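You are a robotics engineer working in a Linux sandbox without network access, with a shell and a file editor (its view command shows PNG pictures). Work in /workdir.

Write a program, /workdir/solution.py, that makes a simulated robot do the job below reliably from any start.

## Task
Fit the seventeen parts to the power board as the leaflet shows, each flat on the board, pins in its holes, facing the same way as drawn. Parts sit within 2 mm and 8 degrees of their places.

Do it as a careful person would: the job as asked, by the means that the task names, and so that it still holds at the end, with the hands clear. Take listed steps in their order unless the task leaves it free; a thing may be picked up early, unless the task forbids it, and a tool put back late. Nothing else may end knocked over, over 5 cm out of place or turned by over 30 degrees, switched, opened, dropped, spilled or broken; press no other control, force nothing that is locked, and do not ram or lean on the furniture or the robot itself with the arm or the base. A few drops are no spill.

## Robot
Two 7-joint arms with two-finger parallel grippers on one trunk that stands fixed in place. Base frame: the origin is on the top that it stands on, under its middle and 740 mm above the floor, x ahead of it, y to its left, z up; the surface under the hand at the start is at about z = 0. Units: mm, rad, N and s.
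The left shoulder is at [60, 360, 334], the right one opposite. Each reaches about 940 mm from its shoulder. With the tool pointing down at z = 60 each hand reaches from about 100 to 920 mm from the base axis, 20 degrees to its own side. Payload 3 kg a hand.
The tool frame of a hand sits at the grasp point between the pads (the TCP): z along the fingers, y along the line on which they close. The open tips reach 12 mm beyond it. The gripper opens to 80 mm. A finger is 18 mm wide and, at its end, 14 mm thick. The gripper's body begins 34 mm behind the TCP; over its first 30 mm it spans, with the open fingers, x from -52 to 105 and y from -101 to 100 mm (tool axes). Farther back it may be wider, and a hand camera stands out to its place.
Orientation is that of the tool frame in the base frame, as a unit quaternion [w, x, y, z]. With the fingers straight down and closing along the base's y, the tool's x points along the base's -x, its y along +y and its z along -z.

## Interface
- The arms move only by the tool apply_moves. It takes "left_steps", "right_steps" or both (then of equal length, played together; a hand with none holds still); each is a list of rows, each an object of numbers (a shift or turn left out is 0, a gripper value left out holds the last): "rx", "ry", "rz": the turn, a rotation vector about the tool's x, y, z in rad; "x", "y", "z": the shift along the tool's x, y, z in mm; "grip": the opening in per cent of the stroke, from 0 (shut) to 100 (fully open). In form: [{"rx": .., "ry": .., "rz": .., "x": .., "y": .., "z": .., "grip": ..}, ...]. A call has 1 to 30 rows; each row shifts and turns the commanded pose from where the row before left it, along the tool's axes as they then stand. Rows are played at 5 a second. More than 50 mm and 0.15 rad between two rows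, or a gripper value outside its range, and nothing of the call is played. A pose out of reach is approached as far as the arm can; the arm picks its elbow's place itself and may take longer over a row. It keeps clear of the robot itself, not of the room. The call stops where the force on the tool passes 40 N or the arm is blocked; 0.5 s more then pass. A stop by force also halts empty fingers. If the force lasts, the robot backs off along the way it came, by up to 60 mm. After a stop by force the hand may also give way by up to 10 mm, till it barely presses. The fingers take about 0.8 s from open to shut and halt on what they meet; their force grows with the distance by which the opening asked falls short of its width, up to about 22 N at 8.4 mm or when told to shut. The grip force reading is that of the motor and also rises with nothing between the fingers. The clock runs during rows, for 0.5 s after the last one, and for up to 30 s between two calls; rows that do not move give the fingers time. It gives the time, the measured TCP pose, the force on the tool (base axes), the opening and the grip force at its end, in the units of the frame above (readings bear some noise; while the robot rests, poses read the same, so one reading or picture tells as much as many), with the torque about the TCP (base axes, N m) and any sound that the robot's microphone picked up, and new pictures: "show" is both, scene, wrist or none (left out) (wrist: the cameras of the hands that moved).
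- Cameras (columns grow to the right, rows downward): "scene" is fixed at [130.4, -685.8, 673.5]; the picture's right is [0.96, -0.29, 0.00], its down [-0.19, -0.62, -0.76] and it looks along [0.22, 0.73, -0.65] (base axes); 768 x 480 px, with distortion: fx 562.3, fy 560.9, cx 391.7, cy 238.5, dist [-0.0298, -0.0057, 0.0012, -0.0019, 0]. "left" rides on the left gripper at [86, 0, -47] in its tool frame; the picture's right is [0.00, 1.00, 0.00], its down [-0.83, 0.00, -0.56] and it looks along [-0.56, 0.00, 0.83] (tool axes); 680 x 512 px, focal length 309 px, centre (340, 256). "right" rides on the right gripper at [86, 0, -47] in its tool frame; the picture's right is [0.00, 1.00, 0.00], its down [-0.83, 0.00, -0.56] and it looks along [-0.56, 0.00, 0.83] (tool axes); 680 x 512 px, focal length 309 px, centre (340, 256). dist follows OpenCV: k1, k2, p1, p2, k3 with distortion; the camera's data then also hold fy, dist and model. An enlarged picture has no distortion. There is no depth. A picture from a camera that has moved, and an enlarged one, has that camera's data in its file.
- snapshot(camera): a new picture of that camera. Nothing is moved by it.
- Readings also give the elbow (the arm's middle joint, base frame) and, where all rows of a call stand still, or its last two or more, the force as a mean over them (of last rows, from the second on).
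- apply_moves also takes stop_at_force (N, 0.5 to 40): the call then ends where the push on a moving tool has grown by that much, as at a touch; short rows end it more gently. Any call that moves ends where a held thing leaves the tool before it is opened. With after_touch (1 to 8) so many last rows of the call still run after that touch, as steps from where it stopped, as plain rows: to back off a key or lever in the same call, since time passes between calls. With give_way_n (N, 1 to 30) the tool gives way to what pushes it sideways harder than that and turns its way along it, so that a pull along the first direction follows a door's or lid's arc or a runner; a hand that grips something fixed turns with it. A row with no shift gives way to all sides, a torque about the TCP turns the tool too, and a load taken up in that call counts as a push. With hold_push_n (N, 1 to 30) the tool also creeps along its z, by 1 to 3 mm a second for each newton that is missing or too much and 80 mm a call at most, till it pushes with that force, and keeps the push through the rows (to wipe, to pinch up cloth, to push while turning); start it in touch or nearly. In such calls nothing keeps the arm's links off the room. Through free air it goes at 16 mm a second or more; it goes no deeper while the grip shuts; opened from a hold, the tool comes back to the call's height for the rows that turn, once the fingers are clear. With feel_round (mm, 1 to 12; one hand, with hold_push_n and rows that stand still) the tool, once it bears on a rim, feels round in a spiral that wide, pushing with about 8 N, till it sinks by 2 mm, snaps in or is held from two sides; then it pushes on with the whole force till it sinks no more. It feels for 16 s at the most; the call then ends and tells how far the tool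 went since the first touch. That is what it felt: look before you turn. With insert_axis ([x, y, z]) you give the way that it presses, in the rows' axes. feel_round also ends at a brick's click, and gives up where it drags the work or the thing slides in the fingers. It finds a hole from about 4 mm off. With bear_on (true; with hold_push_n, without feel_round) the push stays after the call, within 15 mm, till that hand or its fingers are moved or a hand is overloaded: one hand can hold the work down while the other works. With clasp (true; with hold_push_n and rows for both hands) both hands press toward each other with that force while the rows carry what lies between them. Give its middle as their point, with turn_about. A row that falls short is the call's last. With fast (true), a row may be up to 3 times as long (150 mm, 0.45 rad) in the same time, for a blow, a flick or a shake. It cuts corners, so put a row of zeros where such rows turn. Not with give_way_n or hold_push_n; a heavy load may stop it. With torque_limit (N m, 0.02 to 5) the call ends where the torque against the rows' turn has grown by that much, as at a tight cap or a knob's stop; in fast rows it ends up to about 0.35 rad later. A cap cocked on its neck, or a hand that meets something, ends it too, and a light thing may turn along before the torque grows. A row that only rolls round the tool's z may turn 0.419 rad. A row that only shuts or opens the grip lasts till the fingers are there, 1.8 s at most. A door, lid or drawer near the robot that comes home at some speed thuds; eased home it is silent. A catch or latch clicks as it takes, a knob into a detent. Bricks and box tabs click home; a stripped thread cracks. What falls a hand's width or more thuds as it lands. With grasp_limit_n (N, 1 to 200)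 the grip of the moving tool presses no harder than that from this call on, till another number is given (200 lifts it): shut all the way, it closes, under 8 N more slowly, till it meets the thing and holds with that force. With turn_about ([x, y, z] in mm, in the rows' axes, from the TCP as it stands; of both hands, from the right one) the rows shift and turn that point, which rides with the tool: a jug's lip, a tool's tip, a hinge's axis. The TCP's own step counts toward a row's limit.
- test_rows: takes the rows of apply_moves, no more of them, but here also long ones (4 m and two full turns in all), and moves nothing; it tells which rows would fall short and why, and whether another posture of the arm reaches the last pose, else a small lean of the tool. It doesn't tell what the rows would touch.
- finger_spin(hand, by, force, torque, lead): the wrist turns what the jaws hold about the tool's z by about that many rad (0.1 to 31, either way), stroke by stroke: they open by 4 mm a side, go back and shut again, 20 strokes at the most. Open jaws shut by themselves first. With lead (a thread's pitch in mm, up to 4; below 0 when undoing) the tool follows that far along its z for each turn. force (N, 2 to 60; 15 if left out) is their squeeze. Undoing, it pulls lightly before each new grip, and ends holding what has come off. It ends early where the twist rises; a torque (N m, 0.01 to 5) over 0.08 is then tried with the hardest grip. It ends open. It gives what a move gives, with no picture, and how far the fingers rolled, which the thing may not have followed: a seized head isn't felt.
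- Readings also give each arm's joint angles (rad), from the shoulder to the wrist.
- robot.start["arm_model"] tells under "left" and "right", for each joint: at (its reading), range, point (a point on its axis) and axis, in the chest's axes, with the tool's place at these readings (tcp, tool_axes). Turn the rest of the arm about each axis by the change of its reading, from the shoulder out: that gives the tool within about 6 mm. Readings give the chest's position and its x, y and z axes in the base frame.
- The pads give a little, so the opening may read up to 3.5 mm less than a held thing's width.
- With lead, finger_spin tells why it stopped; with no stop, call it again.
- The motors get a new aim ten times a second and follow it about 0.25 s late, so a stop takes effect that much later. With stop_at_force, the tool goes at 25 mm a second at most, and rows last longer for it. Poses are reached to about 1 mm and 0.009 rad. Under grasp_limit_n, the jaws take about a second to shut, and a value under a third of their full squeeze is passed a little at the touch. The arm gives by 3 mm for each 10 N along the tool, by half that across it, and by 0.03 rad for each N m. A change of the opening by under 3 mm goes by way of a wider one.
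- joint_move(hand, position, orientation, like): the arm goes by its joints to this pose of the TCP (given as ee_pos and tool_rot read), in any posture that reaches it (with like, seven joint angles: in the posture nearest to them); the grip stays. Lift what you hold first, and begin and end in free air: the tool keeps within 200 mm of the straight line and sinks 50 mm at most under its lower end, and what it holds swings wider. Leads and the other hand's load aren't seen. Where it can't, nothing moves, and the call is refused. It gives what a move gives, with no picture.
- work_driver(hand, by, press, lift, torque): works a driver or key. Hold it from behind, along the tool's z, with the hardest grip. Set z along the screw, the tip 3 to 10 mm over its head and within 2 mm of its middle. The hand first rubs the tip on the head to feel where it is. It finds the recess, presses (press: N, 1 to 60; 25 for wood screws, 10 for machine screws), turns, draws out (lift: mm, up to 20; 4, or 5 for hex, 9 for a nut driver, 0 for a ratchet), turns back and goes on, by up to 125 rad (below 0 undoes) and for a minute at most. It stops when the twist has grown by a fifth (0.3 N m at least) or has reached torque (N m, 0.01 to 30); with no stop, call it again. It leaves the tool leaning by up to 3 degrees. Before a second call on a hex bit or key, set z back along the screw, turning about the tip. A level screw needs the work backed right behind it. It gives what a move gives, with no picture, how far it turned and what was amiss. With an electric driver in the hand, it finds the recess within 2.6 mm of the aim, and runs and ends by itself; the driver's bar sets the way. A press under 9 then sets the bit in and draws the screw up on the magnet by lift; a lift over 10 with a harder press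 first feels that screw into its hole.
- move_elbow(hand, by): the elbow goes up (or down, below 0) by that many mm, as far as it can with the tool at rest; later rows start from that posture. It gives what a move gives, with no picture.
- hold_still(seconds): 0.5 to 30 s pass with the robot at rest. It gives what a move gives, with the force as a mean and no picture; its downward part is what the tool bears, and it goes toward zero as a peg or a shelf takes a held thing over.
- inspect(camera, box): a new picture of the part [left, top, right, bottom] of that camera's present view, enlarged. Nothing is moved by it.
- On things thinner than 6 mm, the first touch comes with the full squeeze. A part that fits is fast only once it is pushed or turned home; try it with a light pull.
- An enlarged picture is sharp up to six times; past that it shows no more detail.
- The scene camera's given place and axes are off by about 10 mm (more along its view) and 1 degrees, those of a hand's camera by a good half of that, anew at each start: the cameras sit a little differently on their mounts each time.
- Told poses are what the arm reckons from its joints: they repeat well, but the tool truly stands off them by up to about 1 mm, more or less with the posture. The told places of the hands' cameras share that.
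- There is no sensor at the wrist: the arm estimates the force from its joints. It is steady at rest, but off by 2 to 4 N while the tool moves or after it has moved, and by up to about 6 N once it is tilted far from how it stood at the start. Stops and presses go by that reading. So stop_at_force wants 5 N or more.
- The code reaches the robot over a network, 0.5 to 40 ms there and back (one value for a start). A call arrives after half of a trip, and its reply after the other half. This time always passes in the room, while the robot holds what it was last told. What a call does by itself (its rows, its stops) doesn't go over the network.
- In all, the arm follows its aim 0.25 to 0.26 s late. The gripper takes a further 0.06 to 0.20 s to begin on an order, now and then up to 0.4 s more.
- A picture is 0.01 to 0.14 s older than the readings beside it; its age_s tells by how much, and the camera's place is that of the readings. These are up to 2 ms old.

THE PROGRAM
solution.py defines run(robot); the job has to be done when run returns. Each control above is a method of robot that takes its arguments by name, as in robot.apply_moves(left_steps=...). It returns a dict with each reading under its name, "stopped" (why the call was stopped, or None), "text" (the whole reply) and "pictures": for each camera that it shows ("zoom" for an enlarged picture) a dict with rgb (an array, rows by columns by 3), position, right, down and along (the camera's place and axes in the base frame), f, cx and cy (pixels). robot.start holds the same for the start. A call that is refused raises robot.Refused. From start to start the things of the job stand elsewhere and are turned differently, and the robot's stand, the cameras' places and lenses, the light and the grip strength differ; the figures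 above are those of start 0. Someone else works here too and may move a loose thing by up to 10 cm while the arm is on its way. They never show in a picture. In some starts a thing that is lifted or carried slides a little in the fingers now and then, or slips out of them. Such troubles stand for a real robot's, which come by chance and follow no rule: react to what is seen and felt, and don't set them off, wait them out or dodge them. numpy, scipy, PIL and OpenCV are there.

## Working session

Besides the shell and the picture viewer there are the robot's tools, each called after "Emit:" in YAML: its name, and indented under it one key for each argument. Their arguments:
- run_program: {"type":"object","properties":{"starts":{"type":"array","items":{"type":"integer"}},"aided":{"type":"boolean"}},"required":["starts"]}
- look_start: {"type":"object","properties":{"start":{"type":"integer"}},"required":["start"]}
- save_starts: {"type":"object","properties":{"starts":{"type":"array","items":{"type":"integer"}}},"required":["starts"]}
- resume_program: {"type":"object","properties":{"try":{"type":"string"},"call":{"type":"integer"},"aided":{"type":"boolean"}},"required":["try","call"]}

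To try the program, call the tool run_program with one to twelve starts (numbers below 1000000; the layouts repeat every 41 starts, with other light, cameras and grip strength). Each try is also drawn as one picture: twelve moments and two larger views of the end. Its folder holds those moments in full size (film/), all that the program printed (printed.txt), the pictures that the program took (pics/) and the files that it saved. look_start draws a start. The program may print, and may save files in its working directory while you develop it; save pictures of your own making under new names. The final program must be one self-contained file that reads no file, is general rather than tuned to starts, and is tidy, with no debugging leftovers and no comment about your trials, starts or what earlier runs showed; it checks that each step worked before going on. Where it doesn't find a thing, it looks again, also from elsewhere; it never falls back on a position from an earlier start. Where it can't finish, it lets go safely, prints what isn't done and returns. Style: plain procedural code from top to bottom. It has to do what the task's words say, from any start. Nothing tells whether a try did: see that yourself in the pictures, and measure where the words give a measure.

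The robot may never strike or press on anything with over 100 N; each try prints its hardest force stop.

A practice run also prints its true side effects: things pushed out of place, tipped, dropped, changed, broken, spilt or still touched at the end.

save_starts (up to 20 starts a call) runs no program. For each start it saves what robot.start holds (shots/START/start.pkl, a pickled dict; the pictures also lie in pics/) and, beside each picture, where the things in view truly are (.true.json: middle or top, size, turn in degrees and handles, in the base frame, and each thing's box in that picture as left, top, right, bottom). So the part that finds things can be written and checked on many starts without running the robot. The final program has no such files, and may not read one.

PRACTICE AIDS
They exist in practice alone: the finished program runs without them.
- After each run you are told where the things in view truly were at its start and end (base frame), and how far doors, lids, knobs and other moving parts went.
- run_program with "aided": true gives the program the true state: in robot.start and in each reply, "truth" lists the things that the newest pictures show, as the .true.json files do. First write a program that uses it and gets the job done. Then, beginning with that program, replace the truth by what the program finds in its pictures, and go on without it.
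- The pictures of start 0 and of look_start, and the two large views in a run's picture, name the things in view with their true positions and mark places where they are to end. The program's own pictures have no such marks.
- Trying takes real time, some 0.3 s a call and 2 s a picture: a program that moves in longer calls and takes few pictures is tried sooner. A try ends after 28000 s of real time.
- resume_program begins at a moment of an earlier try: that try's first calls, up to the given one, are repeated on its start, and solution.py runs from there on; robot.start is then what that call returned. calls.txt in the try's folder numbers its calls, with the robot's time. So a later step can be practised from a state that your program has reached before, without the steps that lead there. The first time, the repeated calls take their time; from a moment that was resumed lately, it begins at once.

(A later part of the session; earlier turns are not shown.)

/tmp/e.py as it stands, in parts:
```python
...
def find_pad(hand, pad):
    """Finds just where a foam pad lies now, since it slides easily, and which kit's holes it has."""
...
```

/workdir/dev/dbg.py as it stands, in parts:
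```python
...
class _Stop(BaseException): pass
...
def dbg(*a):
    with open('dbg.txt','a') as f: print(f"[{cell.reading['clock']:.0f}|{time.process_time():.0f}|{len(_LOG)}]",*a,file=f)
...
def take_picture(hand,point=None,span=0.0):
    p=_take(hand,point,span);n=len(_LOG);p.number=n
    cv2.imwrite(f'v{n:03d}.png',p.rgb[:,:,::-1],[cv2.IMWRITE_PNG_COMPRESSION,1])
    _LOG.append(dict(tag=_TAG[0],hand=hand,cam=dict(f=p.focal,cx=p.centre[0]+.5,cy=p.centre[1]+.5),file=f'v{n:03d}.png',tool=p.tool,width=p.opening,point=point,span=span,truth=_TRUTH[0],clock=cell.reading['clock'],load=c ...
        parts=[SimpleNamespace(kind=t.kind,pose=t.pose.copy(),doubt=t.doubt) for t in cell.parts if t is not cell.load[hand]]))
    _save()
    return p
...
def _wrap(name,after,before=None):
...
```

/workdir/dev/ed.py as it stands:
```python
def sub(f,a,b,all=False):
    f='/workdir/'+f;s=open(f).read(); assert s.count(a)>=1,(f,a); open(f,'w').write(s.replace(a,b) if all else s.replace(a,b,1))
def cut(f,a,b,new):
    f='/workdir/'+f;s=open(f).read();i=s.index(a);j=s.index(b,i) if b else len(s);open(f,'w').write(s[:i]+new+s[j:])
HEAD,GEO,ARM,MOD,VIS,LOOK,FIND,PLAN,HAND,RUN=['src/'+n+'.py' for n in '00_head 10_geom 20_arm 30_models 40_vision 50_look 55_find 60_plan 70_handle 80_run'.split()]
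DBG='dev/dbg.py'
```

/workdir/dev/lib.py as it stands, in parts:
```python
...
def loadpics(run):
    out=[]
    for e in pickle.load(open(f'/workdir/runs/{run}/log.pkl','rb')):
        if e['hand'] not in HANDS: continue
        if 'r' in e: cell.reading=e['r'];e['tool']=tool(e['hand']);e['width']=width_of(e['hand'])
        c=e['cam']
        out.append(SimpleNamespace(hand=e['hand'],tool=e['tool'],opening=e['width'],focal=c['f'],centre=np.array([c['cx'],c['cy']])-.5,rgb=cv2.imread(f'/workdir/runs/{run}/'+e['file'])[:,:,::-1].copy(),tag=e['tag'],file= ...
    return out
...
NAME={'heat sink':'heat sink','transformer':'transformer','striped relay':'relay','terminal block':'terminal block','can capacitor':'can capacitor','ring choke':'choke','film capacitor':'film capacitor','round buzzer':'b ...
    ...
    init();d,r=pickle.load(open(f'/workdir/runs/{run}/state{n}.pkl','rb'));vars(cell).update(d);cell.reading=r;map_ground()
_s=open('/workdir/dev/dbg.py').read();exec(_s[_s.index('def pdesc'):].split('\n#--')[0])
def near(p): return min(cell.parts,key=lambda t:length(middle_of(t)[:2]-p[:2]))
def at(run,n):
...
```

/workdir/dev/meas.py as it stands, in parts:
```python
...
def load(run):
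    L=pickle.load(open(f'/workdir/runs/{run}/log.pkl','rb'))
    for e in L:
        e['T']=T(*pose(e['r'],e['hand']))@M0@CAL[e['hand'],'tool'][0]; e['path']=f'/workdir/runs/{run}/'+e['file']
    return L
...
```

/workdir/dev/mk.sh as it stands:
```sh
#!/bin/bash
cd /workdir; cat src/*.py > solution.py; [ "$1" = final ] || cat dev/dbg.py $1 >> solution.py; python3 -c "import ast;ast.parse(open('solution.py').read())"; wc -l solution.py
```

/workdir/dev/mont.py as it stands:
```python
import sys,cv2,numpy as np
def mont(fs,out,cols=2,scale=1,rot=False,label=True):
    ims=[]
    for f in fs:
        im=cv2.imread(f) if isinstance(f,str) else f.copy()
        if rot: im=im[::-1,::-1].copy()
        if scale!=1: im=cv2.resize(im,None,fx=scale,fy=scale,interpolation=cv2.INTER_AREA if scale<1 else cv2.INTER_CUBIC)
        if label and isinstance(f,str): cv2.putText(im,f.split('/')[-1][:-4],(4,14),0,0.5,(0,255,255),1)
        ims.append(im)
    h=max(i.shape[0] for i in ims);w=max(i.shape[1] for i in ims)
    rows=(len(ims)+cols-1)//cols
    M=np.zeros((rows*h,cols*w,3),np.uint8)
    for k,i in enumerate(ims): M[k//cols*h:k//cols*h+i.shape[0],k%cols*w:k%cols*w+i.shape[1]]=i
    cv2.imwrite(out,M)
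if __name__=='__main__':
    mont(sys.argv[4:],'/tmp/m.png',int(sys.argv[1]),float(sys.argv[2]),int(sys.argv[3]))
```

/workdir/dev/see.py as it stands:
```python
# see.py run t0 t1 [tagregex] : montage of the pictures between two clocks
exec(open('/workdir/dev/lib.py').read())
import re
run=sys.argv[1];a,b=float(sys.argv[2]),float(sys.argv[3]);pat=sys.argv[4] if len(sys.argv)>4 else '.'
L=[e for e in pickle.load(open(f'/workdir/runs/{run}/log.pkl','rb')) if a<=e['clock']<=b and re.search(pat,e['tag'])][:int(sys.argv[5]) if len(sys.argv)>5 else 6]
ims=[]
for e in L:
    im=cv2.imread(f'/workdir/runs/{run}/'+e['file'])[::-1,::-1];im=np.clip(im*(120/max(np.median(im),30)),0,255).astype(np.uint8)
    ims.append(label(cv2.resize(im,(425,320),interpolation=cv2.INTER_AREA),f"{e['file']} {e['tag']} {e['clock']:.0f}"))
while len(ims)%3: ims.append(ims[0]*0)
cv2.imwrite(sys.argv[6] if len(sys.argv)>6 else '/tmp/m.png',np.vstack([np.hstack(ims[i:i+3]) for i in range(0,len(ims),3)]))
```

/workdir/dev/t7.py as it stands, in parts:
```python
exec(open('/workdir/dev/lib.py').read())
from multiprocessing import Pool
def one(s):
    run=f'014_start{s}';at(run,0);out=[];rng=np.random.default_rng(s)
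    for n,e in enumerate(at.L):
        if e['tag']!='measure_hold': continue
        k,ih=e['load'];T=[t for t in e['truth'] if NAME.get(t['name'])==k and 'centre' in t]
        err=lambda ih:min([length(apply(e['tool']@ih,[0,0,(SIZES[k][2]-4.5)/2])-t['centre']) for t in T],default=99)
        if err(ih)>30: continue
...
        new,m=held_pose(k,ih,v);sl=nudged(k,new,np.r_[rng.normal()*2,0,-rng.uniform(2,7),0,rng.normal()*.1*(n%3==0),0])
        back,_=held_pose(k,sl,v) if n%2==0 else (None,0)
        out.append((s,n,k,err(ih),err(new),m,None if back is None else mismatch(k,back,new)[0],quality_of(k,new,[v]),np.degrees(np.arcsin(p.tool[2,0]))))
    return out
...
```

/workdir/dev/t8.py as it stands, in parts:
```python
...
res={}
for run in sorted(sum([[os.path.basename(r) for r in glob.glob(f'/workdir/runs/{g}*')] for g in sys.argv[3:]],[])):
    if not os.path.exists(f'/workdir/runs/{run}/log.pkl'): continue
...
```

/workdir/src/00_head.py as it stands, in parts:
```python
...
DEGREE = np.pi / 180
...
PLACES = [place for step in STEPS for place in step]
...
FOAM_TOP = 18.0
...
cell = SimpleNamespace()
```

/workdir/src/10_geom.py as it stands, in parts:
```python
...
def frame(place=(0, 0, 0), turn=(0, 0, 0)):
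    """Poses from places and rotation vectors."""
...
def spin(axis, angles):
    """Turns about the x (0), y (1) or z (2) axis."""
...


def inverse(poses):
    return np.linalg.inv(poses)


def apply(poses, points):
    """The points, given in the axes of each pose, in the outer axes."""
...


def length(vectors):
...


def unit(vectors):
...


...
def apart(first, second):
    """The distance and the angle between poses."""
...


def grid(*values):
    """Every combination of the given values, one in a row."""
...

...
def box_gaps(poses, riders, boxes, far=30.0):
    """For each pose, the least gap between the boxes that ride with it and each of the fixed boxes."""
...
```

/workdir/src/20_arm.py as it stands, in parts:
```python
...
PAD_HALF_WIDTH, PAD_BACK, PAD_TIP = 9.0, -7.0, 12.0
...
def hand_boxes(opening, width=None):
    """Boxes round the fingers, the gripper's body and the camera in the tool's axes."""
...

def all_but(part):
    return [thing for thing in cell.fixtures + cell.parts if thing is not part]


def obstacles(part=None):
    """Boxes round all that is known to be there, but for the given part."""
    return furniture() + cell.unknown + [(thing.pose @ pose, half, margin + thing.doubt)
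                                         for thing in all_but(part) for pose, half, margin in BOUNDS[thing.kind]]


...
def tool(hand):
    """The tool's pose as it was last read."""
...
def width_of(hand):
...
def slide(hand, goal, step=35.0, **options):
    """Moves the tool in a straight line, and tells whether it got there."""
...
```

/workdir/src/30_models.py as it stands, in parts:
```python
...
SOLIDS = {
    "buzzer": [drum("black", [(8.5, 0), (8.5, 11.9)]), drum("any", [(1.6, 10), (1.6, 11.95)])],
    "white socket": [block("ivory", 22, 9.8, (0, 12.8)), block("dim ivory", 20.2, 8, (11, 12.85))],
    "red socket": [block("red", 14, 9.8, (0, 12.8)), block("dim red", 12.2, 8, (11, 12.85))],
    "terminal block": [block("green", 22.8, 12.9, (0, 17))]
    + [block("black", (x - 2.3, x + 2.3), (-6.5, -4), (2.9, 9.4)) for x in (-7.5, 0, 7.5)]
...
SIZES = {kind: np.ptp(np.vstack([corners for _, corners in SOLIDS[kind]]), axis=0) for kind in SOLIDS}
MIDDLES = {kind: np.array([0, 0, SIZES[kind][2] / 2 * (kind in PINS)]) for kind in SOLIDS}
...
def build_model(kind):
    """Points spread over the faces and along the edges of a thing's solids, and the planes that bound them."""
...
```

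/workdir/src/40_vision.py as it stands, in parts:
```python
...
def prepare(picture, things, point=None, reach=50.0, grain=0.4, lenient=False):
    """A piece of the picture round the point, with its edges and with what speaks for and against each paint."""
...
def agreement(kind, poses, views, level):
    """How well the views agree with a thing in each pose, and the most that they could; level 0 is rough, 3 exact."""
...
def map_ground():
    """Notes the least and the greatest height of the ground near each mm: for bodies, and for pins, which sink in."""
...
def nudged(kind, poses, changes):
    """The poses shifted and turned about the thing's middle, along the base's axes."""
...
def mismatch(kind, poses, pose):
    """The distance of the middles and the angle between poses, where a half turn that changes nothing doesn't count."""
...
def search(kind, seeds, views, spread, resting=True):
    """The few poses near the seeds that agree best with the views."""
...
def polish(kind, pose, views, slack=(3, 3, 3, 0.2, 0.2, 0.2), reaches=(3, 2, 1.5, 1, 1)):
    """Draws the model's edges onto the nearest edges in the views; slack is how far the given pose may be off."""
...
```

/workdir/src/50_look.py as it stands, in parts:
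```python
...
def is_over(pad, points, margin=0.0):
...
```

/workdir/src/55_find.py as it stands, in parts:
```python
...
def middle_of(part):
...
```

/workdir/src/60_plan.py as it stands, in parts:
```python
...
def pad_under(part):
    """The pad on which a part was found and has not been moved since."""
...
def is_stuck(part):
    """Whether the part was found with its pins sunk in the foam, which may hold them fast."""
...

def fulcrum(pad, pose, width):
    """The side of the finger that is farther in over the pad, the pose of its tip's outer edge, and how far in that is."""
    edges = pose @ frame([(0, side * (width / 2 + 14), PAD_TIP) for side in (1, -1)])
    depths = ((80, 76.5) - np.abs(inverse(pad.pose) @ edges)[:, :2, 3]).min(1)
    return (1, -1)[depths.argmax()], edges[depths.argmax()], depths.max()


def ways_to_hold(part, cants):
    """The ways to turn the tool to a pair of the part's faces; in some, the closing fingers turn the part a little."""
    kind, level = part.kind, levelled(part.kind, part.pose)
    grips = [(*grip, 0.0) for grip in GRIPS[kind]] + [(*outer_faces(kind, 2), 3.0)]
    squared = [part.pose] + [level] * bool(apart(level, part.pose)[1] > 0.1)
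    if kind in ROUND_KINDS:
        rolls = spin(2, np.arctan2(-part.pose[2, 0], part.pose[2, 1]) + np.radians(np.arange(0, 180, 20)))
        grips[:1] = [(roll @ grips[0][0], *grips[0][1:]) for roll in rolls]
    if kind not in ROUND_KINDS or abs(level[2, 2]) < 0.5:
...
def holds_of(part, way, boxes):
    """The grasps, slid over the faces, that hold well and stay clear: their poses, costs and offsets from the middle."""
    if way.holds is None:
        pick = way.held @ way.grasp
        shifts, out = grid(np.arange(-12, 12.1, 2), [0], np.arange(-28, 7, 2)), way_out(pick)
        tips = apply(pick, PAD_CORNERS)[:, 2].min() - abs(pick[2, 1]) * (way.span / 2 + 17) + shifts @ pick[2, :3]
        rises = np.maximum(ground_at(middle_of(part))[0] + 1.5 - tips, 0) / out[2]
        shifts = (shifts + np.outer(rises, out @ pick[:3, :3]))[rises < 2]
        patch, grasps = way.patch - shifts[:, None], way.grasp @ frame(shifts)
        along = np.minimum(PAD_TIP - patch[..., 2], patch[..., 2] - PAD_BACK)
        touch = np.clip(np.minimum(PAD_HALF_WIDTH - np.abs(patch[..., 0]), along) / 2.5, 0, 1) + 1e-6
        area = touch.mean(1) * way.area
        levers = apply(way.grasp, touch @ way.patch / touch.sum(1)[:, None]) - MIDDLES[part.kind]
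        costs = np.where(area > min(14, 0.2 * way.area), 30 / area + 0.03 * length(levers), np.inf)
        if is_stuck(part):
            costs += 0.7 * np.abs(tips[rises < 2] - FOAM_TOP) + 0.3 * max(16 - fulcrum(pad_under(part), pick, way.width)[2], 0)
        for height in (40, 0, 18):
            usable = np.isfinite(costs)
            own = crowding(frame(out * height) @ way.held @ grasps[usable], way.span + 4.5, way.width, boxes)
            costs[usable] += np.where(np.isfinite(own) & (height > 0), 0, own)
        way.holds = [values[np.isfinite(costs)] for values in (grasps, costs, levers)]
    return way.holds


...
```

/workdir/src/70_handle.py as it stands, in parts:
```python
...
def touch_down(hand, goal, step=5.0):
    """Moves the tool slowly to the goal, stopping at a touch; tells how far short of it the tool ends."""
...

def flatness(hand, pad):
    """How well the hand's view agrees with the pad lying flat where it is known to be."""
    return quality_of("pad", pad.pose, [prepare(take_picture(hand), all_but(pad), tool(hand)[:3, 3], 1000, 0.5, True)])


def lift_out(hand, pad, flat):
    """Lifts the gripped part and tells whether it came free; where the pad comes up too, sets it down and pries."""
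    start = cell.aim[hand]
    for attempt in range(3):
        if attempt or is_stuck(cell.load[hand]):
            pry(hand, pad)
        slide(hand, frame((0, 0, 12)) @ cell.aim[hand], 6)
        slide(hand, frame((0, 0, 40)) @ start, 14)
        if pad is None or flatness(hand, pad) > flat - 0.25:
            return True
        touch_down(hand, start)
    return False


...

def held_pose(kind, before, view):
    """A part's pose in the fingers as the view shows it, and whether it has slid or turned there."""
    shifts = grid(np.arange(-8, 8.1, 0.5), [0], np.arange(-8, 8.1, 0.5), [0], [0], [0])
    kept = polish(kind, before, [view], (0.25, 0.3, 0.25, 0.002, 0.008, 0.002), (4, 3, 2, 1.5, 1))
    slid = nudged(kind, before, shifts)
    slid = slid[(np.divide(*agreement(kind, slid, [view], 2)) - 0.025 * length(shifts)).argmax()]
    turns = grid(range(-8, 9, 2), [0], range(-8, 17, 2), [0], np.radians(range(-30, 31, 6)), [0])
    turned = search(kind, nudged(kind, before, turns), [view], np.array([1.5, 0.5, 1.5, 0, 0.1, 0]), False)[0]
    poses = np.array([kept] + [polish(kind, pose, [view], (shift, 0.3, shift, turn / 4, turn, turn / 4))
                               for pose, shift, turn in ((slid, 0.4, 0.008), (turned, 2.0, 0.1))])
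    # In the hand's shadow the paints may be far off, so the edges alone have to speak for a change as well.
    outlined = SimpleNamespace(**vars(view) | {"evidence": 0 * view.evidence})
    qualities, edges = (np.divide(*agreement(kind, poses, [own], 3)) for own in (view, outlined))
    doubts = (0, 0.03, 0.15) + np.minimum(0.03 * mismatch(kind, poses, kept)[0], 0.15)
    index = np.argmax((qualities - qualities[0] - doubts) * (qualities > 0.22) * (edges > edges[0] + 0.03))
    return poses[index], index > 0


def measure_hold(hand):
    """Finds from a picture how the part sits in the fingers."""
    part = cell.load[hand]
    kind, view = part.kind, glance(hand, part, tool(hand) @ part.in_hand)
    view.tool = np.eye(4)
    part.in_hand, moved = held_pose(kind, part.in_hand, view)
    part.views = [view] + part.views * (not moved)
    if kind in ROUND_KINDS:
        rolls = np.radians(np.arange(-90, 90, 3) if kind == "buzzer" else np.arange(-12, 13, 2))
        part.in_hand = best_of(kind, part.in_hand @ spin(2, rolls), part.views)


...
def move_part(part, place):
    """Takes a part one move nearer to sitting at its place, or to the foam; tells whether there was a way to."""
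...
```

View /tmp/m.png

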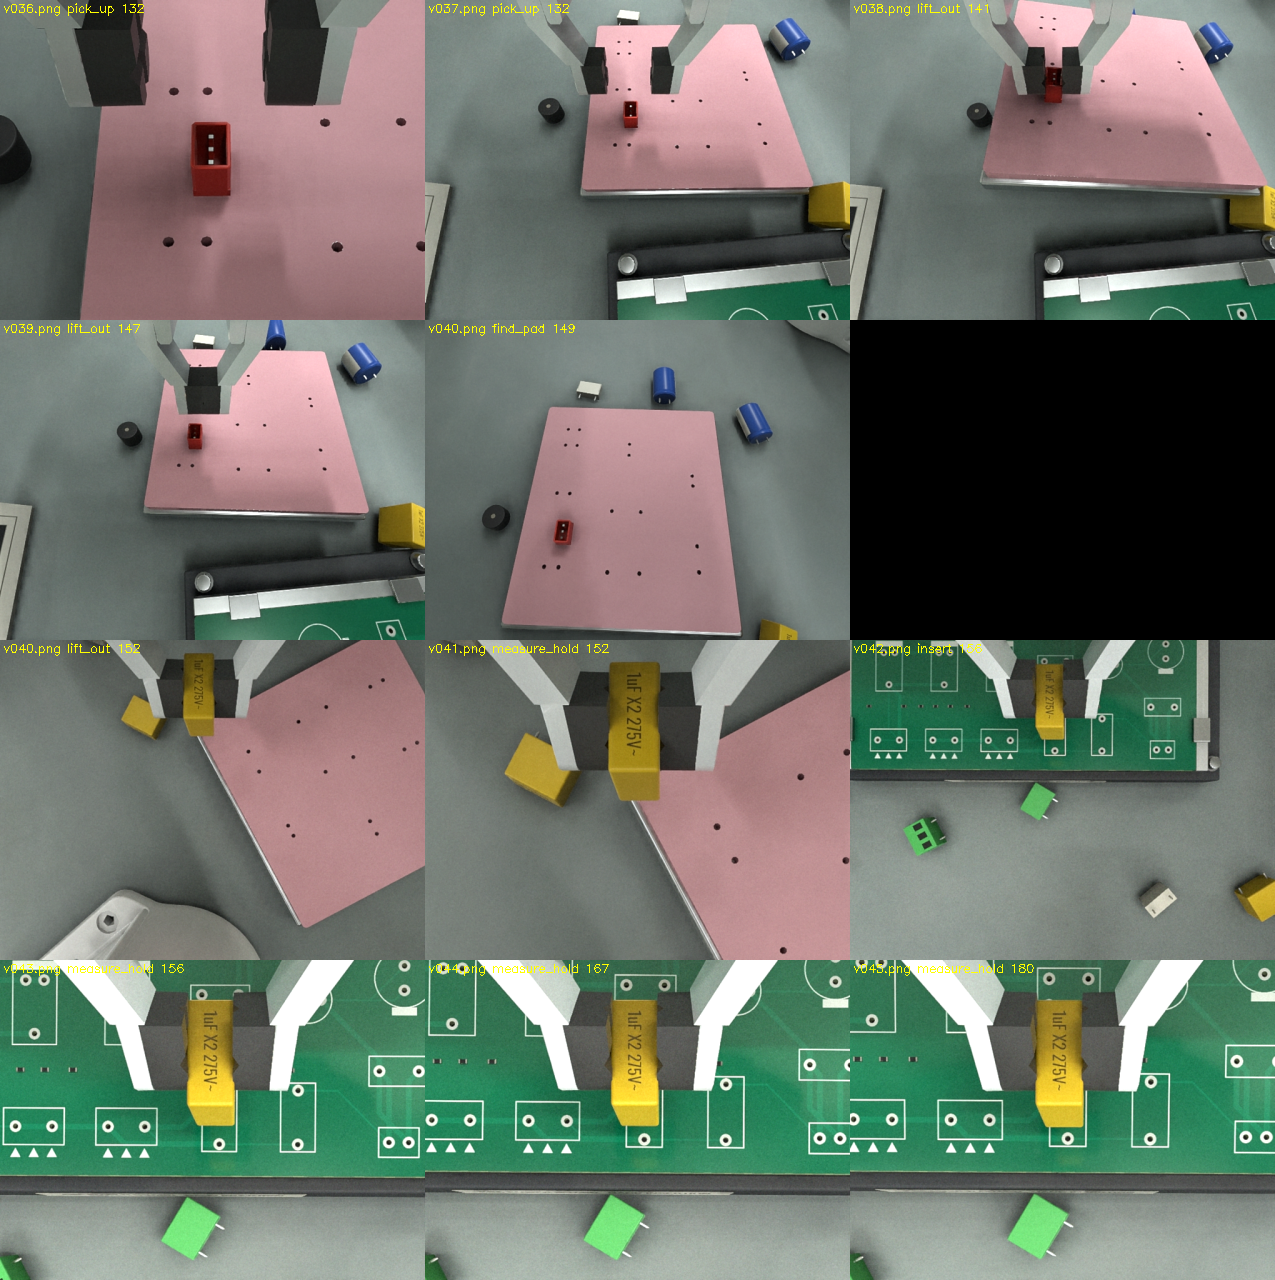

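```bash
cd /workdir; cat dev/t7.py; cat > dev/slips.py <<'E'
exec(open('/workdir/dev/lib.py').read())
for run in sorted(sum([[os.path.basename(r) for r in glob.glob(f'/workdir/runs/{g}*')] for g in sys.argv[1:]],[])):
    L=pickle.load(open(f'/workdir/runs/{run}/log.pkl','rb'));prev=None
    for n,e in enumerate(L):
        if e['tag']=='pick_up': prev=None
        if e['tag']!='measure_hold' or not e['load']: continue
        k,ih=e['load'];P=e['tool']@ih;c=apply(P,[0,0,(SIZES[k][2]-4.5)/2]);T=[t for t in e['truth'] if NAME.get(t['name'])==k and length(c-t['centre'])<20]
        if not T: continue
        now=apply(inverse(e['tool']),np.array(T[0]['centre'],float));first=prev is None
        if first: prev=apply(inverse(e['tool']),c)
        if length(now-prev)>2.6: print(run[1:].replace('start',''),n,k[:6],'first' if first else '','d',(now-prev).round(1),'g',(-e['tool'][2,:3]).round(2),'z',round(c[2]))
        prev=now
E
python3 dev/slips.py 014 016 017
```

```text
exec(open('/workdir/dev/lib.py').read())
from multiprocessing import Pool
def one(s):
    run=f'014_start{s}';at(run,0);out=[];rng=np.random.default_rng(s)
    for n,e in enumerate(at.L):
        if e['tag']!='measure_hold': continue
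        k,ih=e['load'];T=[t for t in e['truth'] if NAME.get(t['name'])==k and 'centre' in t]
        err=lambda ih:min([length(apply(e['tool']@ih,[0,0,(SIZES[k][2]-4.5)/2])-t['centre']) for t in T],default=99)
        if err(ih)>30: continue
        p=at(run,n);pt=apply(p.tool@ih,MIDDLES[k]);v=prepare(p,all_but(None),pt,40,.3,True);v.tool=np.eye(4)
        if quality_of(k,ih,[v])>.45 and n%4: continue
        new,m=held_pose(k,ih,v);sl=nudged(k,new,np.r_[rng.normal()*2,0,-rng.uniform(2,7),0,rng.normal()*.1*(n%3==0),0])
        back,_=held_pose(k,sl,v) if n%2==0 else (None,0)
        out.append((s,n,k,err(ih),err(new),m,None if back is None else mismatch(k,back,new)[0],quality_of(k,new,[v]),np.degrees(np.arcsin(p.tool[2,0]))))
    return out
R=sum(Pool(2).map(one,[0,1,3,4,5,6,7,8,9,10,11],1),[])
print(len(R),'worse',[(r[0],r[1],r[2][:5],round(r[3],1),round(r[4],1)) for r in R if r[4]>r[3]+1.2].__repr__().replace('np.float64',''))
print('left bad',[(r[0],r[1],r[2][:5],round(r[3],1),round(r[4],1)) for r in R if r[4]>3.5 and r[3]>3.5].__repr__().replace('np.float64',''))
S=[r for r in R if r[6] is not None and r[4]<3];print('slides',len(S),np.quantile([r[6] for r in S],[.5,.7,.8,.9]))
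print([(r[2][:5],int(r[8]),round(float(r[7]),2)) for r in S if r[6]>2.5])
14_0 83 termin first d [ 2.9 -0.3 -1.3] g [-0.    0.14  0.99] z 47
14_1 61 white   d [-6.7  0.3 -0.4] g [ 0.54 -0.01  0.84] z 22
14_1 79 red so first d [ 2.1 -0.3  2. ] g [-0.71 -0.    0.71] z 63
14_1 121 termin first d [-5.3  0.3  1.8] g [ 0.38 -0.    0.92] z 51
14_10 254 film c  d [1.  2.6 6.2] g [ 0.71 -0.01  0.7 ] z 70
14_11 101 termin  d [-3.   0.2  2.3] g [ 0.48 -0.    0.87] z 60
14_11 121 termin  d [0.4 1.1 2.6] g [ 0.21 -0.    0.98] z 60
14_3 238 film c first d [-4.  -0.2  2.3] g [0.55 0.   0.83] z 64
14_4 174 termin first d [-0.1  2.  -3.9] g [0.01 0.   1.  ] z 62
14_5 138 relay first d [-2.3  0.7 -1.9] g [-0.38  0.    0.92] z 51
14_5 141 relay  d [ 1.6 -0.9  2.2] g [-0.36  0.    0.93] z 66
14_5 187 can ca first d [-2.9 -0.   1. ] g [ 0.38 -0.01  0.92] z 51
14_6 58 white  first d [2.3 0.2 2. ] g [-0.7  -0.    0.71] z 63
14_6 307 termin first d [ 2.6 -0.1  0.6] g [-0.38  0.    0.92] z 47
14_7 62 termin first d [-7.4  0.7  3.6] g [0.56 0.   0.83] z 65
14_7 153 film c  d [ 1.4 -1.2  2.7] g [0.56 0.   0.83] z 68
14_8 120 relay  d [-0.2 -0.4  2.9] g [ 0.2  -0.01  0.98] z 67
14_8 273 heat s first d [ 2.9 -0.2  1.8] g [-0.55  0.    0.83] z 46
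14_9 97 termin  d [-1.5 -0.7  4.3] g [ 0.54 -0.    0.84] z 67
14_9 196 choke first d [-0.2  0.4 15.3] g [-0.01 -0.02  1.  ] z 54
17_10 43 film c  d [-3.4 -0.8  5.2] g [-0.55 -0.    0.83] z 68
17_10 47 film c  d [-4.   1.4  0.7] g [-0.56 -0.    0.83] z 68
```

```bash
cd /workdir; cat > /tmp/a.py <<'E'
exec(open('/workdir/dev/lib.py').read())
from multiprocessing import Pool
def one(run):
    at(run,0);out=[]
    for n,e in enumerate(at.L):
        if e['tag']!='measure_hold': continue
        k,ih=e['load'];T=[t for t in e['truth'] if NAME.get(t['name'])==k and 'centre' in t]
        err=lambda ih:min([length(apply(e['tool']@ih,[0,0,(SIZES[k][2]-4.5)/2])-t['centre']) for t in T],default=99)
        if err(ih)>12: continue
        p=at(run,n);pt=apply(p.tool@ih,MIDDLES[k]);v=prepare(p,all_but(None),pt,40,.3,True);v.tool=np.eye(4)
        shifts = grid(np.arange(-8, 8.1, 0.5), [0], np.arange(-8, 8.1, 0.5), [0], [0], [0])
        rng=np.random.default_rng(n)
        for fake in (0,1)[:1+(n%3==0 and err(ih)<2)]:
            g=unit(-p.tool[2,:3]*(1,0,1)+(0,0,rng.random()))
            b=nudged(k,ih,np.r_[-g*rng.uniform(3,7)*fake,0,0,0])
            kept = polish(k, b, [v], (0.25, 0.3, 0.25, 0.002, 0.008, 0.002), (4, 3, 2, 1.5, 1))
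            slid = nudged(k, b, shifts)
            slid = slid[(np.divide(*agreement(k, slid, [v], 2)) - 0.008 * length(shifts)).argmax()]
            slid=polish(k,slid,[v],(.4,.3,.4,.002,.008,.002));poses=np.array([kept,slid])
            o = SimpleNamespace(**vars(v) | {"evidence": 0 * v.evidence})
            q,ed=(np.divide(*agreement(k, poses, [own], 3)) for own in (v,o))
            d=apply(slid,MIDDLES[k])-apply(kept,MIDDLES[k])
            out.append((run,n,k,fake,err(kept),err(slid),*q,*ed,*d,*-p.tool[2,:3]))
    return out
R=sum(Pool(2).map(one,[f'014_start{s}' for s in (0,1,3,4,5,6,7,8,9,10,11)]+['017_start10'],1),[])
pickle.dump(R,open('/tmp/hold.pkl','wb'))
E
python3 /tmp/a.py; cat > /tmp/b.py <<'E'
import pickle,numpy as np
R=pickle.load(open('/tmp/hold.pkl','rb'));A=np.array([r[3:] for r in R]);fake,e0,e1,q0,q1,d0,d1=A[:,:7].T;d=A[:,7:10];g=A[:,10:];L=np.linalg.norm(d,axis=1)
good=(e1<e0-1.5);bad=(e1>e0+1.5)&(fake==0);print(len(R),(fake==0).sum(),'good',good.sum(),'of fake',fake.sum(),'bad',bad.sum())
out=(d*(g+[0,0,1])).sum(1)/np.linalg.norm(g+[0,0,1],axis=1)/np.maximum(L,1e-6)>.8
for name,t in dict(now=.03+np.minimum(.03*L,.15),c10=.1+0*L,c06=.06+0*L,out06=np.where(out,.06,.03+np.minimum(.03*L,.15)),out04=np.where(out,.04,.03+np.minimum(.03*L,.15))).items():
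  for em in(.03,.07,.1):
    acc=(q1-q0>t)&(q1>.22)&(d1>d0+em);print(name,em,(acc&good).sum(),(acc&bad).sum(),end=' | ')
  print()
for r,b,o in zip(R,bad,out):
    if (b and r[7]-r[6]>.04 and r[9]>r[8]+.03 and r[7]>.22) or (r[0][:3]=='017' and r[3]==0 and r[4]>3): print(r[0],r[1],r[2][:5],np.round(r[4:13],2).tolist(),o)
E
python3 /tmp/b.py
```

```text
825 636 good 175 of fake 189.0 bad 46
now 0.03 149 2 | now 0.07 148 2 | now 0.1 148 1 | 
c10 0.03 157 2 | c10 0.07 152 1 | c10 0.1 149 1 | 
c06 0.03 158 13 | c06 0.07 152 3 | c06 0.1 149 1 | 
out06 0.03 158 3 | out06 0.07 152 2 | out06 0.1 149 1 | 
out04 0.03 158 4 | out04 0.07 152 2 | out04 0.1 149 1 | 
014_start1 125 termi [1.42, 3.25, 0.57, 0.67, 0.18, 0.24, -2.66, -0.23, 1.7] False
014_start1 150 termi [1.26, 3.45, 0.43, 0.52, 0.2, 0.26, -1.78, 0.0, 1.4] False
014_start1 154 termi [1.51, 4.34, 0.52, 0.65, 0.13, 0.19, -3.24, -0.2, 2.18] False
014_start1 159 termi [0.63, 3.57, 0.58, 0.64, 0.19, 0.22, -2.48, -0.24, 1.69] False
014_start1 213 choke [2.73, 6.88, 0.18, 0.23, 0.12, 0.17, -4.16, -0.08, 0.71] False
014_start3 58 white [0.92, 3.32, 0.58, 0.63, 0.16, 0.21, 2.02, -0.01, -1.77] False
014_start3 107 termi [1.35, 3.01, 0.73, 0.79, 0.3, 0.34, -1.5, -0.13, 1.06] False
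014_start3 228 film  [1.05, 2.64, 0.7, 0.79, 0.21, 0.31, 1.27, -0.19, -1.03] False
014_start4 49 white [1.56, 6.11, 0.41, 0.5, 0.1, 0.15, -3.81, -0.26, 3.31] True
014_start4 164 termi [1.92, 4.67, 0.53, 0.62, 0.29, 0.35, -2.56, 0.02, 1.46] False
014_start4 168 termi [1.56, 5.05, -0.28, 0.23, -0.09, 0.26, -1.56, -0.02, 3.23] False
014_start7 72 termi [0.74, 3.26, 0.62, 0.68, 0.27, 0.3, -2.28, 0.16, 1.26] False
014_start7 81 termi [0.86, 3.54, 0.38, 0.48, 0.11, 0.18, -2.6, 0.18, 1.53] False
014_start8 42 white [1.19, 3.06, 0.38, 0.46, 0.01, 0.06, -2.88, 0.2, 0.57] False
014_start9 89 termi [0.43, 2.2, 0.56, 0.6, 0.19, 0.22, -1.9, 0.07, 1.4] True
014_start9 156 termi [0.95, 2.97, 0.53, 0.59, 0.23, 0.27, -2.79, 0.01, 2.17] False
014_start10 144 relay [1.54, 3.12, 0.37, 0.45, 0.16, 0.23, -2.8, -0.06, 1.68] False
014_start11 52 white [0.5, 2.42, 0.49, 0.53, 0.22, 0.25, -1.93, 0.02, 1.62] False
014_start11 76 termi [1.41, 3.62, 0.56, 0.63, 0.29, 0.33, -1.97, -0.06, 1.28] False
014_start11 148 termi [0.72, 2.95, 0.64, 0.7, 0.25, 0.3, -1.9, -0.01, 1.18] False
017_start10 43 film  [5.79, 1.03, 0.31, 0.47, 0.06, 0.12, -3.1, 0.14, 4.07] True
017_start10 44 film  [5.43, 1.23, 0.44, 0.54, 0.17, 0.18, -3.43, 0.21, 3.2] True
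017_start10 45 film  [5.15, 1.8, 0.44, 0.5, 0.16, 0.15, -2.38, 0.1, 2.79] True
017_start10 47 film  [8.16, 2.15, 0.35, 0.51, 0.14, 0.16, -4.62, 0.13, 5.13] True
017_start10 48 film  [7.87, 2.25, 0.37, 0.51, 0.15, 0.15, -4.23, 0.11, 4.78] True
017_start10 49 film  [7.05, 1.14, 0.36, 0.53, 0.14, 0.18, -4.9, 0.18, 4.84] True
017_start10 51 film  [6.5, 1.05, 0.38, 0.58, 0.14, 0.21, -3.63, 0.05, 4.22] True
```

```bash
cd /workdir; cat >> /tmp/b.py <<'E'
print('--')
for go in(.08,.1,.12):
  for em in(-.02,0,.03):
    acc=(q1>.22)&np.where(out,(q1-q0>go)&(d1>d0+em),(q1-q0>.03+np.minimum(.03*L,.15))&(d1>d0+.03));print(go,em,(acc&good).sum(),(acc&bad).sum(),[r[:3] for r,x in zip(R,acc&bad) if x])
E
python3 /tmp/b.py | sed -n '/^--/,$p'
```

```text
--
0.08 -0.02 160 3 [('014_start3', 228, 'film capacitor'), ('014_start4', 49, 'white socket'), ('014_start4', 168, 'terminal block')]
0.08 0 160 3 [('014_start3', 228, 'film capacitor'), ('014_start4', 49, 'white socket'), ('014_start4', 168, 'terminal block')]
0.08 0.03 157 3 [('014_start3', 228, 'film capacitor'), ('014_start4', 49, 'white socket'), ('014_start4', 168, 'terminal block')]
0.1 -0.02 160 2 [('014_start3', 228, 'film capacitor'), ('014_start4', 168, 'terminal block')]
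0.1 0 160 2 [('014_start3', 228, 'film capacitor'), ('014_start4', 168, 'terminal block')]
0.1 0.03 157 2 [('014_start3', 228, 'film capacitor'), ('014_start4', 168, 'terminal block')]
0.12 -0.02 156 2 [('014_start3', 228, 'film capacitor'), ('014_start4', 168, 'terminal block')]
0.12 0 156 2 [('014_start3', 228, 'film capacitor'), ('014_start4', 168, 'terminal block')]
0.12 0.03 154 2 [('014_start3', 228, 'film capacitor'), ('014_start4', 168, 'terminal block')]
```

```bash
cd /workdir; python3 - <<'E'
exec(open('/workdir/dev/ed.py').read())
cut(HAND,'def held_pose(','def measure_hold(','''def held_pose(kind, before, view, down):
    """A part's pose in the fingers as the view shows it, and whether it has slid or turned there."""
    shifts = grid(np.arange(-8, 8.1, 0.5), [0], np.arange(-8, 8.1, 0.5), [0], [0], [0])
    kept = polish(kind, before, [view], (0.25, 0.3, 0.25, 0.002, 0.008, 0.002), (4, 3, 2, 1.5, 1))
    shifted = nudged(kind, before, shifts)
    merits = np.divide(*agreement(kind, shifted, [view], 2))
    downward = unit(shifts[:, :3]) @ unit(down + (0, 0, 1)) > 0.8
    sagged = shifted[np.where(downward, merits - 0.008 * length(shifts), -1).argmax()]
    slid = shifted[(merits - 0.025 * length(shifts)).argmax()]
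    turns = grid(range(-8, 9, 2), [0], range(-8, 17, 2), [0], np.radians(range(-30, 31, 6)), [0])
    turned = search(kind, nudged(kind, before, turns), [view], np.array([1.5, 0.5, 1.5, 0, 0.1, 0]), False)[0]
    poses = np.array([kept] + [polish(kind, pose, [view], (shift, 0.3, shift, turn / 4, turn, turn / 4))
                               for pose, shift, turn in ((sagged, 0.4, 0.008), (slid, 0.4, 0.008), (turned, 2.0, 0.1))])
    # In the hand's shadow the paints may be far off, so the edges alone have to speak for a change as well.
    outlined = SimpleNamespace(**vars(view) | {"evidence": 0 * view.evidence})
    qualities, edges = (np.divide(*agreement(kind, poses, [own], 3)) for own in (view, outlined))
    doubts = (0, 0.03, 0.03, 0.15) + np.minimum(0.03 * mismatch(kind, poses, kept)[0], (0, 0.07, 0.15, 0.15))
    index = np.argmax((qualities - qualities[0] - doubts) * (qualities > 0.22) * (edges > edges[0] + (0, 0, 0.03, 0.03)))
    return poses[index], index > 0


''')
sub(HAND,'held_pose(kind, part.in_hand, view)','held_pose(kind, part.in_hand, view, -tool(hand)[2, :3])')
open('/workdir/dev/dbg.py','a').write('''
def _resume(robot,run,n):
    d,r=pickle.load(open(f'/workdir/runs/{run}/state{n}.pkl','rb'));vars(cell).update(d)
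    cell.robot=robot;robot.n=n;cell.reading=robot.start;cell.models={k:build_model(k) for k in SOLIDS};map_ground()
def _near(*p): return min(cell.parts,key=lambda t:length(middle_of(t)[:2]-p))
''')
E
sed -i 's/held_pose(k,ih,v)/held_pose(k,ih,v,-p.tool[2,:3])/;s/held_pose(k,sl,v)/held_pose(k,sl,v,-p.tool[2,:3])/' dev/t7.py
cat > /tmp/x.py <<'E'
def _show(h,tag):
    _TAG[0]=tag;take_picture(h,apply(tool(h),np.array([0,0,10.])),60)
    t=[t for t in _TRUTH[0] if 'red' in t['name']]
    dbg(tag,tool(h)[:3,3],'F',cell.reading[h+'_contact_force'],'M',cell.reading[h+'_moment'],'w',width_of(h),t and (t[0]['centre'],t[0].get('tilt')))
def pry(hand,pad):
    side, edge, _ = fulcrum(pad, tool(hand), width_of(hand));T=tool(hand);_show(hand,'grip');dbg('edge',edge[:3,3])
    pressed = frame((0, 0, np.clip(FOAM_TOP - 2 - edge[2, 3], -6, 0))) @ edge
    for a in (8,14,20,26,32,38):
        slide(hand,pressed @ spin(0, side * np.radians(a)) @ inverse(edge) @ T,.7);_show(hand,f'a{a}')
        if cell.reading['stopped']: break
    raise _Stop()
def _run(robot):
    _resume(robot,'017_start2',80);move_part(_near(371,-108),PLACES[2])
E
dev/mk.sh /tmp/x.py
```

```text
2143 solution.py
```

Emit:
resume_program:
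  try: "017_start2"
  call: 80
  aided: true

```text
start 2: the program ran to its end; ended at 115 s after 26 calls; force stops 0; side effects: pw red0 is still touched; pw pad right is still touched; picture: runs/018_start2/film.png
truly, at the start (base frame, mm): heat sink middle [196.0, 239.0, 7.0], turned -46.0 degrees; heat sink middle [434.0, 357.0, 7.0], turned 16.0 degrees; transformer middle [371.0, 522.0, 18.0], turned 64.0 degrees; striped relay middle [312.0, 277.0, 8.0], turned 85.0 degrees; striped relay middle [415.0, 485.0, 11.0], turned 6.0 degrees; striped relay middle [405.0, 298.0, 11.0], turned -4.0 degrees; terminal block middle [220.0, 139.0, 7.0], turned -41.0 degrees; terminal block middle [198.0, 439.0, 7.0], turned -72.0 degrees; terminal block middle [240.0, 290.0, 9.0], turned -175.0 degrees; can capacitor middle [290.0, -239.0, 11.0], turned -6.0 degrees; can capacitor middle [212.0, -190.0, 11.0], turned -166.0 degrees; ring choke middle [208.0, 51.0, 15.0], turned 122.0 degrees; film capacitor middle [248.0, -35.0, 13.0], turned -25.0 degrees; film capacitor middle [413.0, 107.0, 6.0], turned 67.0 degrees; round buzzer middle [436.0, -128.0, 8.0], turned -3.0 degrees; wide white socket middle [366.0, -243.0, 5.0], turned -16.0 degrees
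truly, at the end (base frame, mm): heat sink middle [196.0, 239.0, 7.0], turned -46.0 degrees; heat sink middle [434.0, 357.0, 7.0], turned 16.0 degrees; transformer middle [371.0, 522.0, 18.0], turned 64.0 degrees; striped relay middle [312.0, 277.0, 8.0], turned 85.0 degrees; striped relay middle [415.0, 485.0, 11.0], turned 6.0 degrees; striped relay middle [405.0, 298.0, 11.0], turned -4.0 degrees; terminal block middle [220.0, 139.0, 7.0], turned -41.0 degrees; terminal block middle [198.0, 439.0, 7.0], turned -72.0 degrees; terminal block middle [240.0, 290.0, 9.0], turned -175.0 degrees; can capacitor middle [290.0, -239.0, 11.0], turned -6.0 degrees; can capacitor middle [212.0, -190.0, 11.0], turned -166.0 degrees; film capacitor middle [248.0, -35.0, 13.0], turned -25.0 degrees; film capacitor middle [413.0, 107.0, 6.0], turned 67.0 degrees; round buzzer middle [436.0, -128.0, 8.0], turned -3.0 degrees; wide white socket middle [366.0, -243.0, 5.0], turned -16.0 degrees; small red socket middle [368.0, -113.0, 33.0], turned -100.0 degrees
limit
115 3 12
```

```bash
cd /workdir; r=$(ls runs | tail -1); echo $r; cut -c1-200 runs/$r/dbg.txt; python3 dev/see.py $r 0 999 '^(grip|a\d)' 6
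```

```text
018_start2
[92|1|0] -- move 80 red so[371, -108, 25]t2y86
[97|2|3] examine True l red so[371, -109, 25]t1y-94 q0.71 l27 moved [1.0, 3.0] 
[105|3|6] grip [ 371.8 -108.4   33.4] F [5.1, 0.9, 6.7] M [-0.05, -1.03, 0.02] w 9.4 []
[105|3|6] edge [ 353.3 -104.8   21.6]
[107|3|7] a8 [ 370.8 -108.2   33.5] F [0.8, 3.0, 8.5] M [0.21, 0.6, 0.14] w 9.4 []
[108|3|8] a14 [ 369.  -109.3   35.4] F [2.8, 0.4, 6.9] M [0.17, 0.62, 0.29] w 9.7 []
[110|3|9] a20 [ 366.9 -109.4   36.9] F [-0.7, 2.8, 10.1] M [0.04, 0.39, 0.54] w 9.7 []
[111|3|9] SHORT 101 left [4.09, 0.0] [ 364.5 -109.2   34.7] [1.64, 0.65, -0.56, 2.18, -0.44, 0.37, -0.09] []
[111|3|10] a26 [ 364.4 -109.9   38.7] F [-2.1, 1.6, 7.9] M [0.25, -0.08, 0.13] w 9.4 []
[113|3|11] a32 [ 362.2 -110.    39.2] F [-0.4, 0.1, 17.1] M [-0.12, 0.08, 0.08] w 9.4 []
[115|3|11] SHORT 105 left [7.54, 0.07] [ 360.3 -109.3   36.6] [1.85, 0.73, -0.75, 2.22, -0.53, 0.29, 0.06] []
[115|3|12] a38 [ 361.2 -111.7   43.7] F [1.4, -0.8, 23.9] M [-0.03, 2.22, 0.09] w 9.4 []
```

View /tmp/m.png

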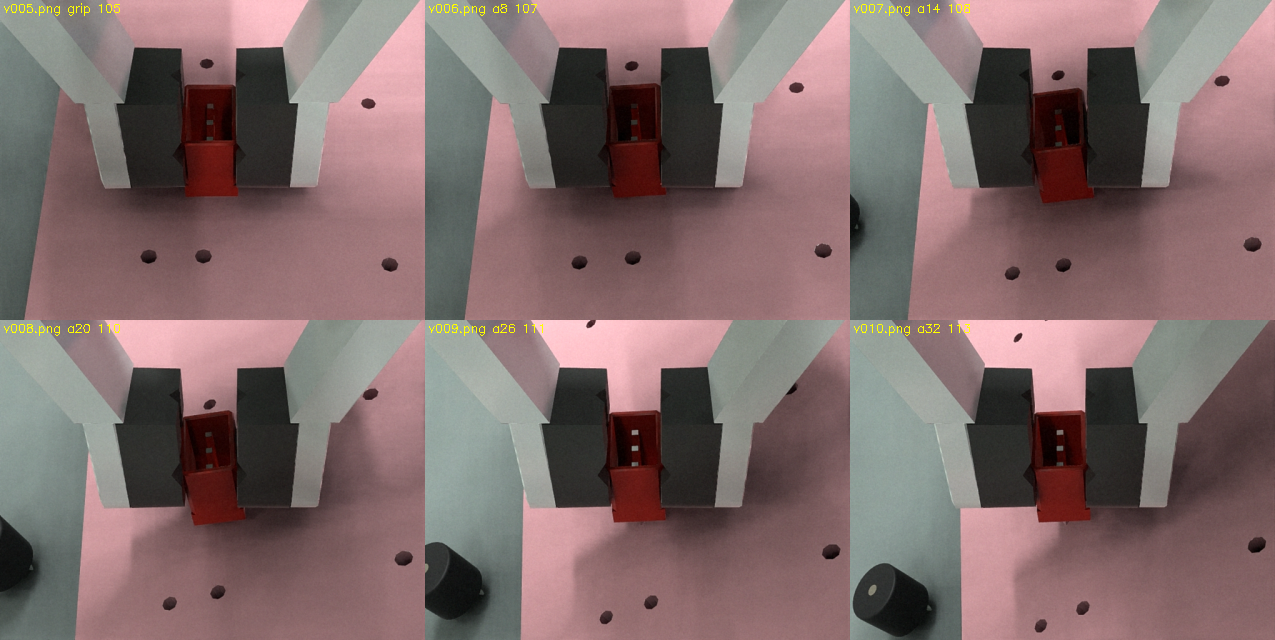

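```bash
cd /workdir; python3 - <<'E'
exec(open('/workdir/dev/ed.py').read())
cut(PLAN,'def fulcrum(','def ways_to_hold(','''def pried(part, pose, width):
    """The tool canted over the tip of a finger that holds the pad down, as far as there is room, and the lift that gives."""
    pad, best = pad_under(part), (pose, 0.0)
    lever, boxes = width / 2 + 14, obstacles(part, pad)
    angles = np.linspace(0.1, min(np.arcsin(12.5 / lever), 31 * DEGREE), 10)
    for side in (1, -1):
        edge = pose @ frame((0, side * lever, PAD_TIP))
        pressed = frame((0, 0, np.clip(FOAM_TOP - 1.5 - edge[2, 3], -6, 0))) @ edge
        goals = pressed @ spin(0, side * angles) @ inverse(edge) @ pose
        count = (box_gaps(goals, hand_boxes(width)[6:], boxes).min(1) > 0).sum()
        if count and is_over(pad, edge[:3, 3], -2):
            lift = lever * np.sin(angles[count - 1]) - 3 * (not is_over(pad, edge[:3, 3], -14))
            best = max(best, (goals[count - 1], lift), key=lambda choice: choice[1])
    return best


''')
sub(PLAN,'''            costs += 0.7 * np.abs(tips[rises < 2] - FOAM_TOP) + 0.3 * max(16 - fulcrum(pad_under(part), pick, way.width)[2], 0)
''','''            low = frame((0, 0, FOAM_TOP + PAD_TIP + 2 - pick[2, 3])) @ pick
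            costs += 0.7 * np.abs(tips[rises < 2] - FOAM_TOP) + 1.2 * max(11 - pried(part, low, way.width)[1], 0)
''')
cut(HAND,'def pry(','def flatness(','')
sub(HAND,'''    start = cell.aim[hand]
    for attempt in range(3):
        if attempt or is_stuck(cell.load[hand]):
            pry(hand, pad)
''','''    start, part = cell.aim[hand], cell.load[hand]
    for attempt in range(3):
        if attempt or is_stuck(part):
            slide(hand, pried(part, start, width_of(hand))[0], 0.7)
''')
sub(HAND,'''flatness(hand, pad) > flat - 0.25:
            return True
        touch_down(hand, start)
''','''flatness(hand, pad) > min(0.7 * flat, flat - 0.12):
            return True
        slide(hand, start, 4)
''')
sub(ARM,'''def all_but(part):
    return [thing for thing in cell.fixtures + cell.parts if thing is not part]


def obstacles(part=None):
    """Boxes round all that is known to be there, but for the given part."""''','''def all_but(*exempt):
    return [thing for thing in cell.fixtures + cell.parts if not any(thing is other for other in exempt)]


def obstacles(*exempt):
    """Boxes round all that is known to be there, but for the given things."""''')
sub(ARM,'for thing in all_but(part) for pose','for thing in all_but(*exempt) for pose')
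import re
s=open(DBG).read();s=re.sub(r"_wrap\('pry'.*\n","_wrap('pried',lambda r,p,t,T,w:f'lift {r[1]:.1f} a{np.degrees(apart(T,r[0])[1]):.0f}' if _TAG[0]=='lift_out' else None)\n",s);open(DBG,'w').write(s)
E
cat > /tmp/x.py <<'E'
def _run(robot):
    _resume(robot,'017_start2',80);move_part(_near(371,-108),PLACES[2]);find_pad('left',cell.fixtures[2])
E
dev/mk.sh /tmp/x.py
```

```text
2133 solution.py
```

Emit:
resume_program:
  try: "017_start2"
  call: 80
  aided: true

```text
start 2: the program ran to its end; ended at 137 s after 30 calls; force stops 0; side effects: none; picture: runs/019_start2/film.png
truly, at the start (base frame, mm): heat sink middle [196.0, 239.0, 7.0], turned -46.0 degrees; heat sink middle [434.0, 357.0, 7.0], turned 16.0 degrees; transformer middle [371.0, 522.0, 18.0], turned 64.0 degrees; striped relay middle [312.0, 277.0, 8.0], turned 85.0 degrees; striped relay middle [415.0, 485.0, 11.0], turned 6.0 degrees; striped relay middle [405.0, 298.0, 11.0], turned -4.0 degrees; terminal block middle [220.0, 139.0, 7.0], turned -41.0 degrees; terminal block middle [198.0, 439.0, 7.0], turned -72.0 degrees; terminal block middle [240.0, 290.0, 9.0], turned -175.0 degrees; can capacitor middle [290.0, -239.0, 11.0], turned -6.0 degrees; can capacitor middle [212.0, -190.0, 11.0], turned -166.0 degrees; ring choke middle [208.0, 51.0, 15.0], turned 122.0 degrees; film capacitor middle [248.0, -35.0, 13.0], turned -25.0 degrees; film capacitor middle [413.0, 107.0, 6.0], turned 67.0 degrees; round buzzer middle [436.0, -128.0, 8.0], turned -3.0 degrees; wide white socket middle [366.0, -243.0, 5.0], turned -16.0 degrees
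truly, at the end (base frame, mm): heat sink middle [196.0, 239.0, 7.0], turned -46.0 degrees; heat sink middle [434.0, 357.0, 7.0], turned 16.0 degrees; transformer middle [371.0, 522.0, 18.0], turned 64.0 degrees; striped relay middle [312.0, 277.0, 8.0], turned 85.0 degrees; striped relay middle [415.0, 485.0, 11.0], turned 6.0 degrees; striped relay middle [405.0, 298.0, 11.0], turned -4.0 degrees; terminal block middle [220.0, 139.0, 7.0], turned -41.0 degrees; terminal block middle [198.0, 439.0, 7.0], turned -72.0 degrees; terminal block middle [240.0, 290.0, 9.0], turned -175.0 degrees; can capacitor middle [290.0, -239.0, 11.0], turned -6.0 degrees; can capacitor middle [212.0, -190.0, 11.0], turned -166.0 degrees; ring choke middle [208.0, 51.0, 15.0], turned 122.0 degrees; film capacitor middle [248.0, -35.0, 12.0], turned -25.0 degrees; film capacitor middle [413.0, 107.0, 6.0], turned 67.0 degrees; round buzzer middle [436.0, -128.0, 8.0], turned -3.0 degrees; wide white socket middle [366.0, -243.0, 5.0], turned -16.0 degrees
137 8 10
```

```bash
cd /workdir; r=$(ls runs | tail -1); echo $r; cut -c1-200 runs/$r/dbg.txt
```

```text
019_start2
[92|1|0] -- move 80 red so[371, -108, 25]t2y86
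[107|5|3] examine True r red so[371, -109, 25]t1y86 q0.68 l27 moved [0.0, 2.0] ERR[-0.6, 0.2, 0.3]t1y-0
[118|7|5] pried lift 9.6 a31
[121|7|5] STOPPED 97 apply_moves stopped in row 2 (right hand): the held thing left the tool; the commanded pose is now the measured one
[131|8|9] look_again [ 372. -110.    6.] 17 new ['red so[372, -109, 25]t2y-96']
[131|8|9] pick_up False #88 BOARD c6.9 w10/10 t0,1>-0 l0 q[0.76, 0.74, 0.7] w0.0
```

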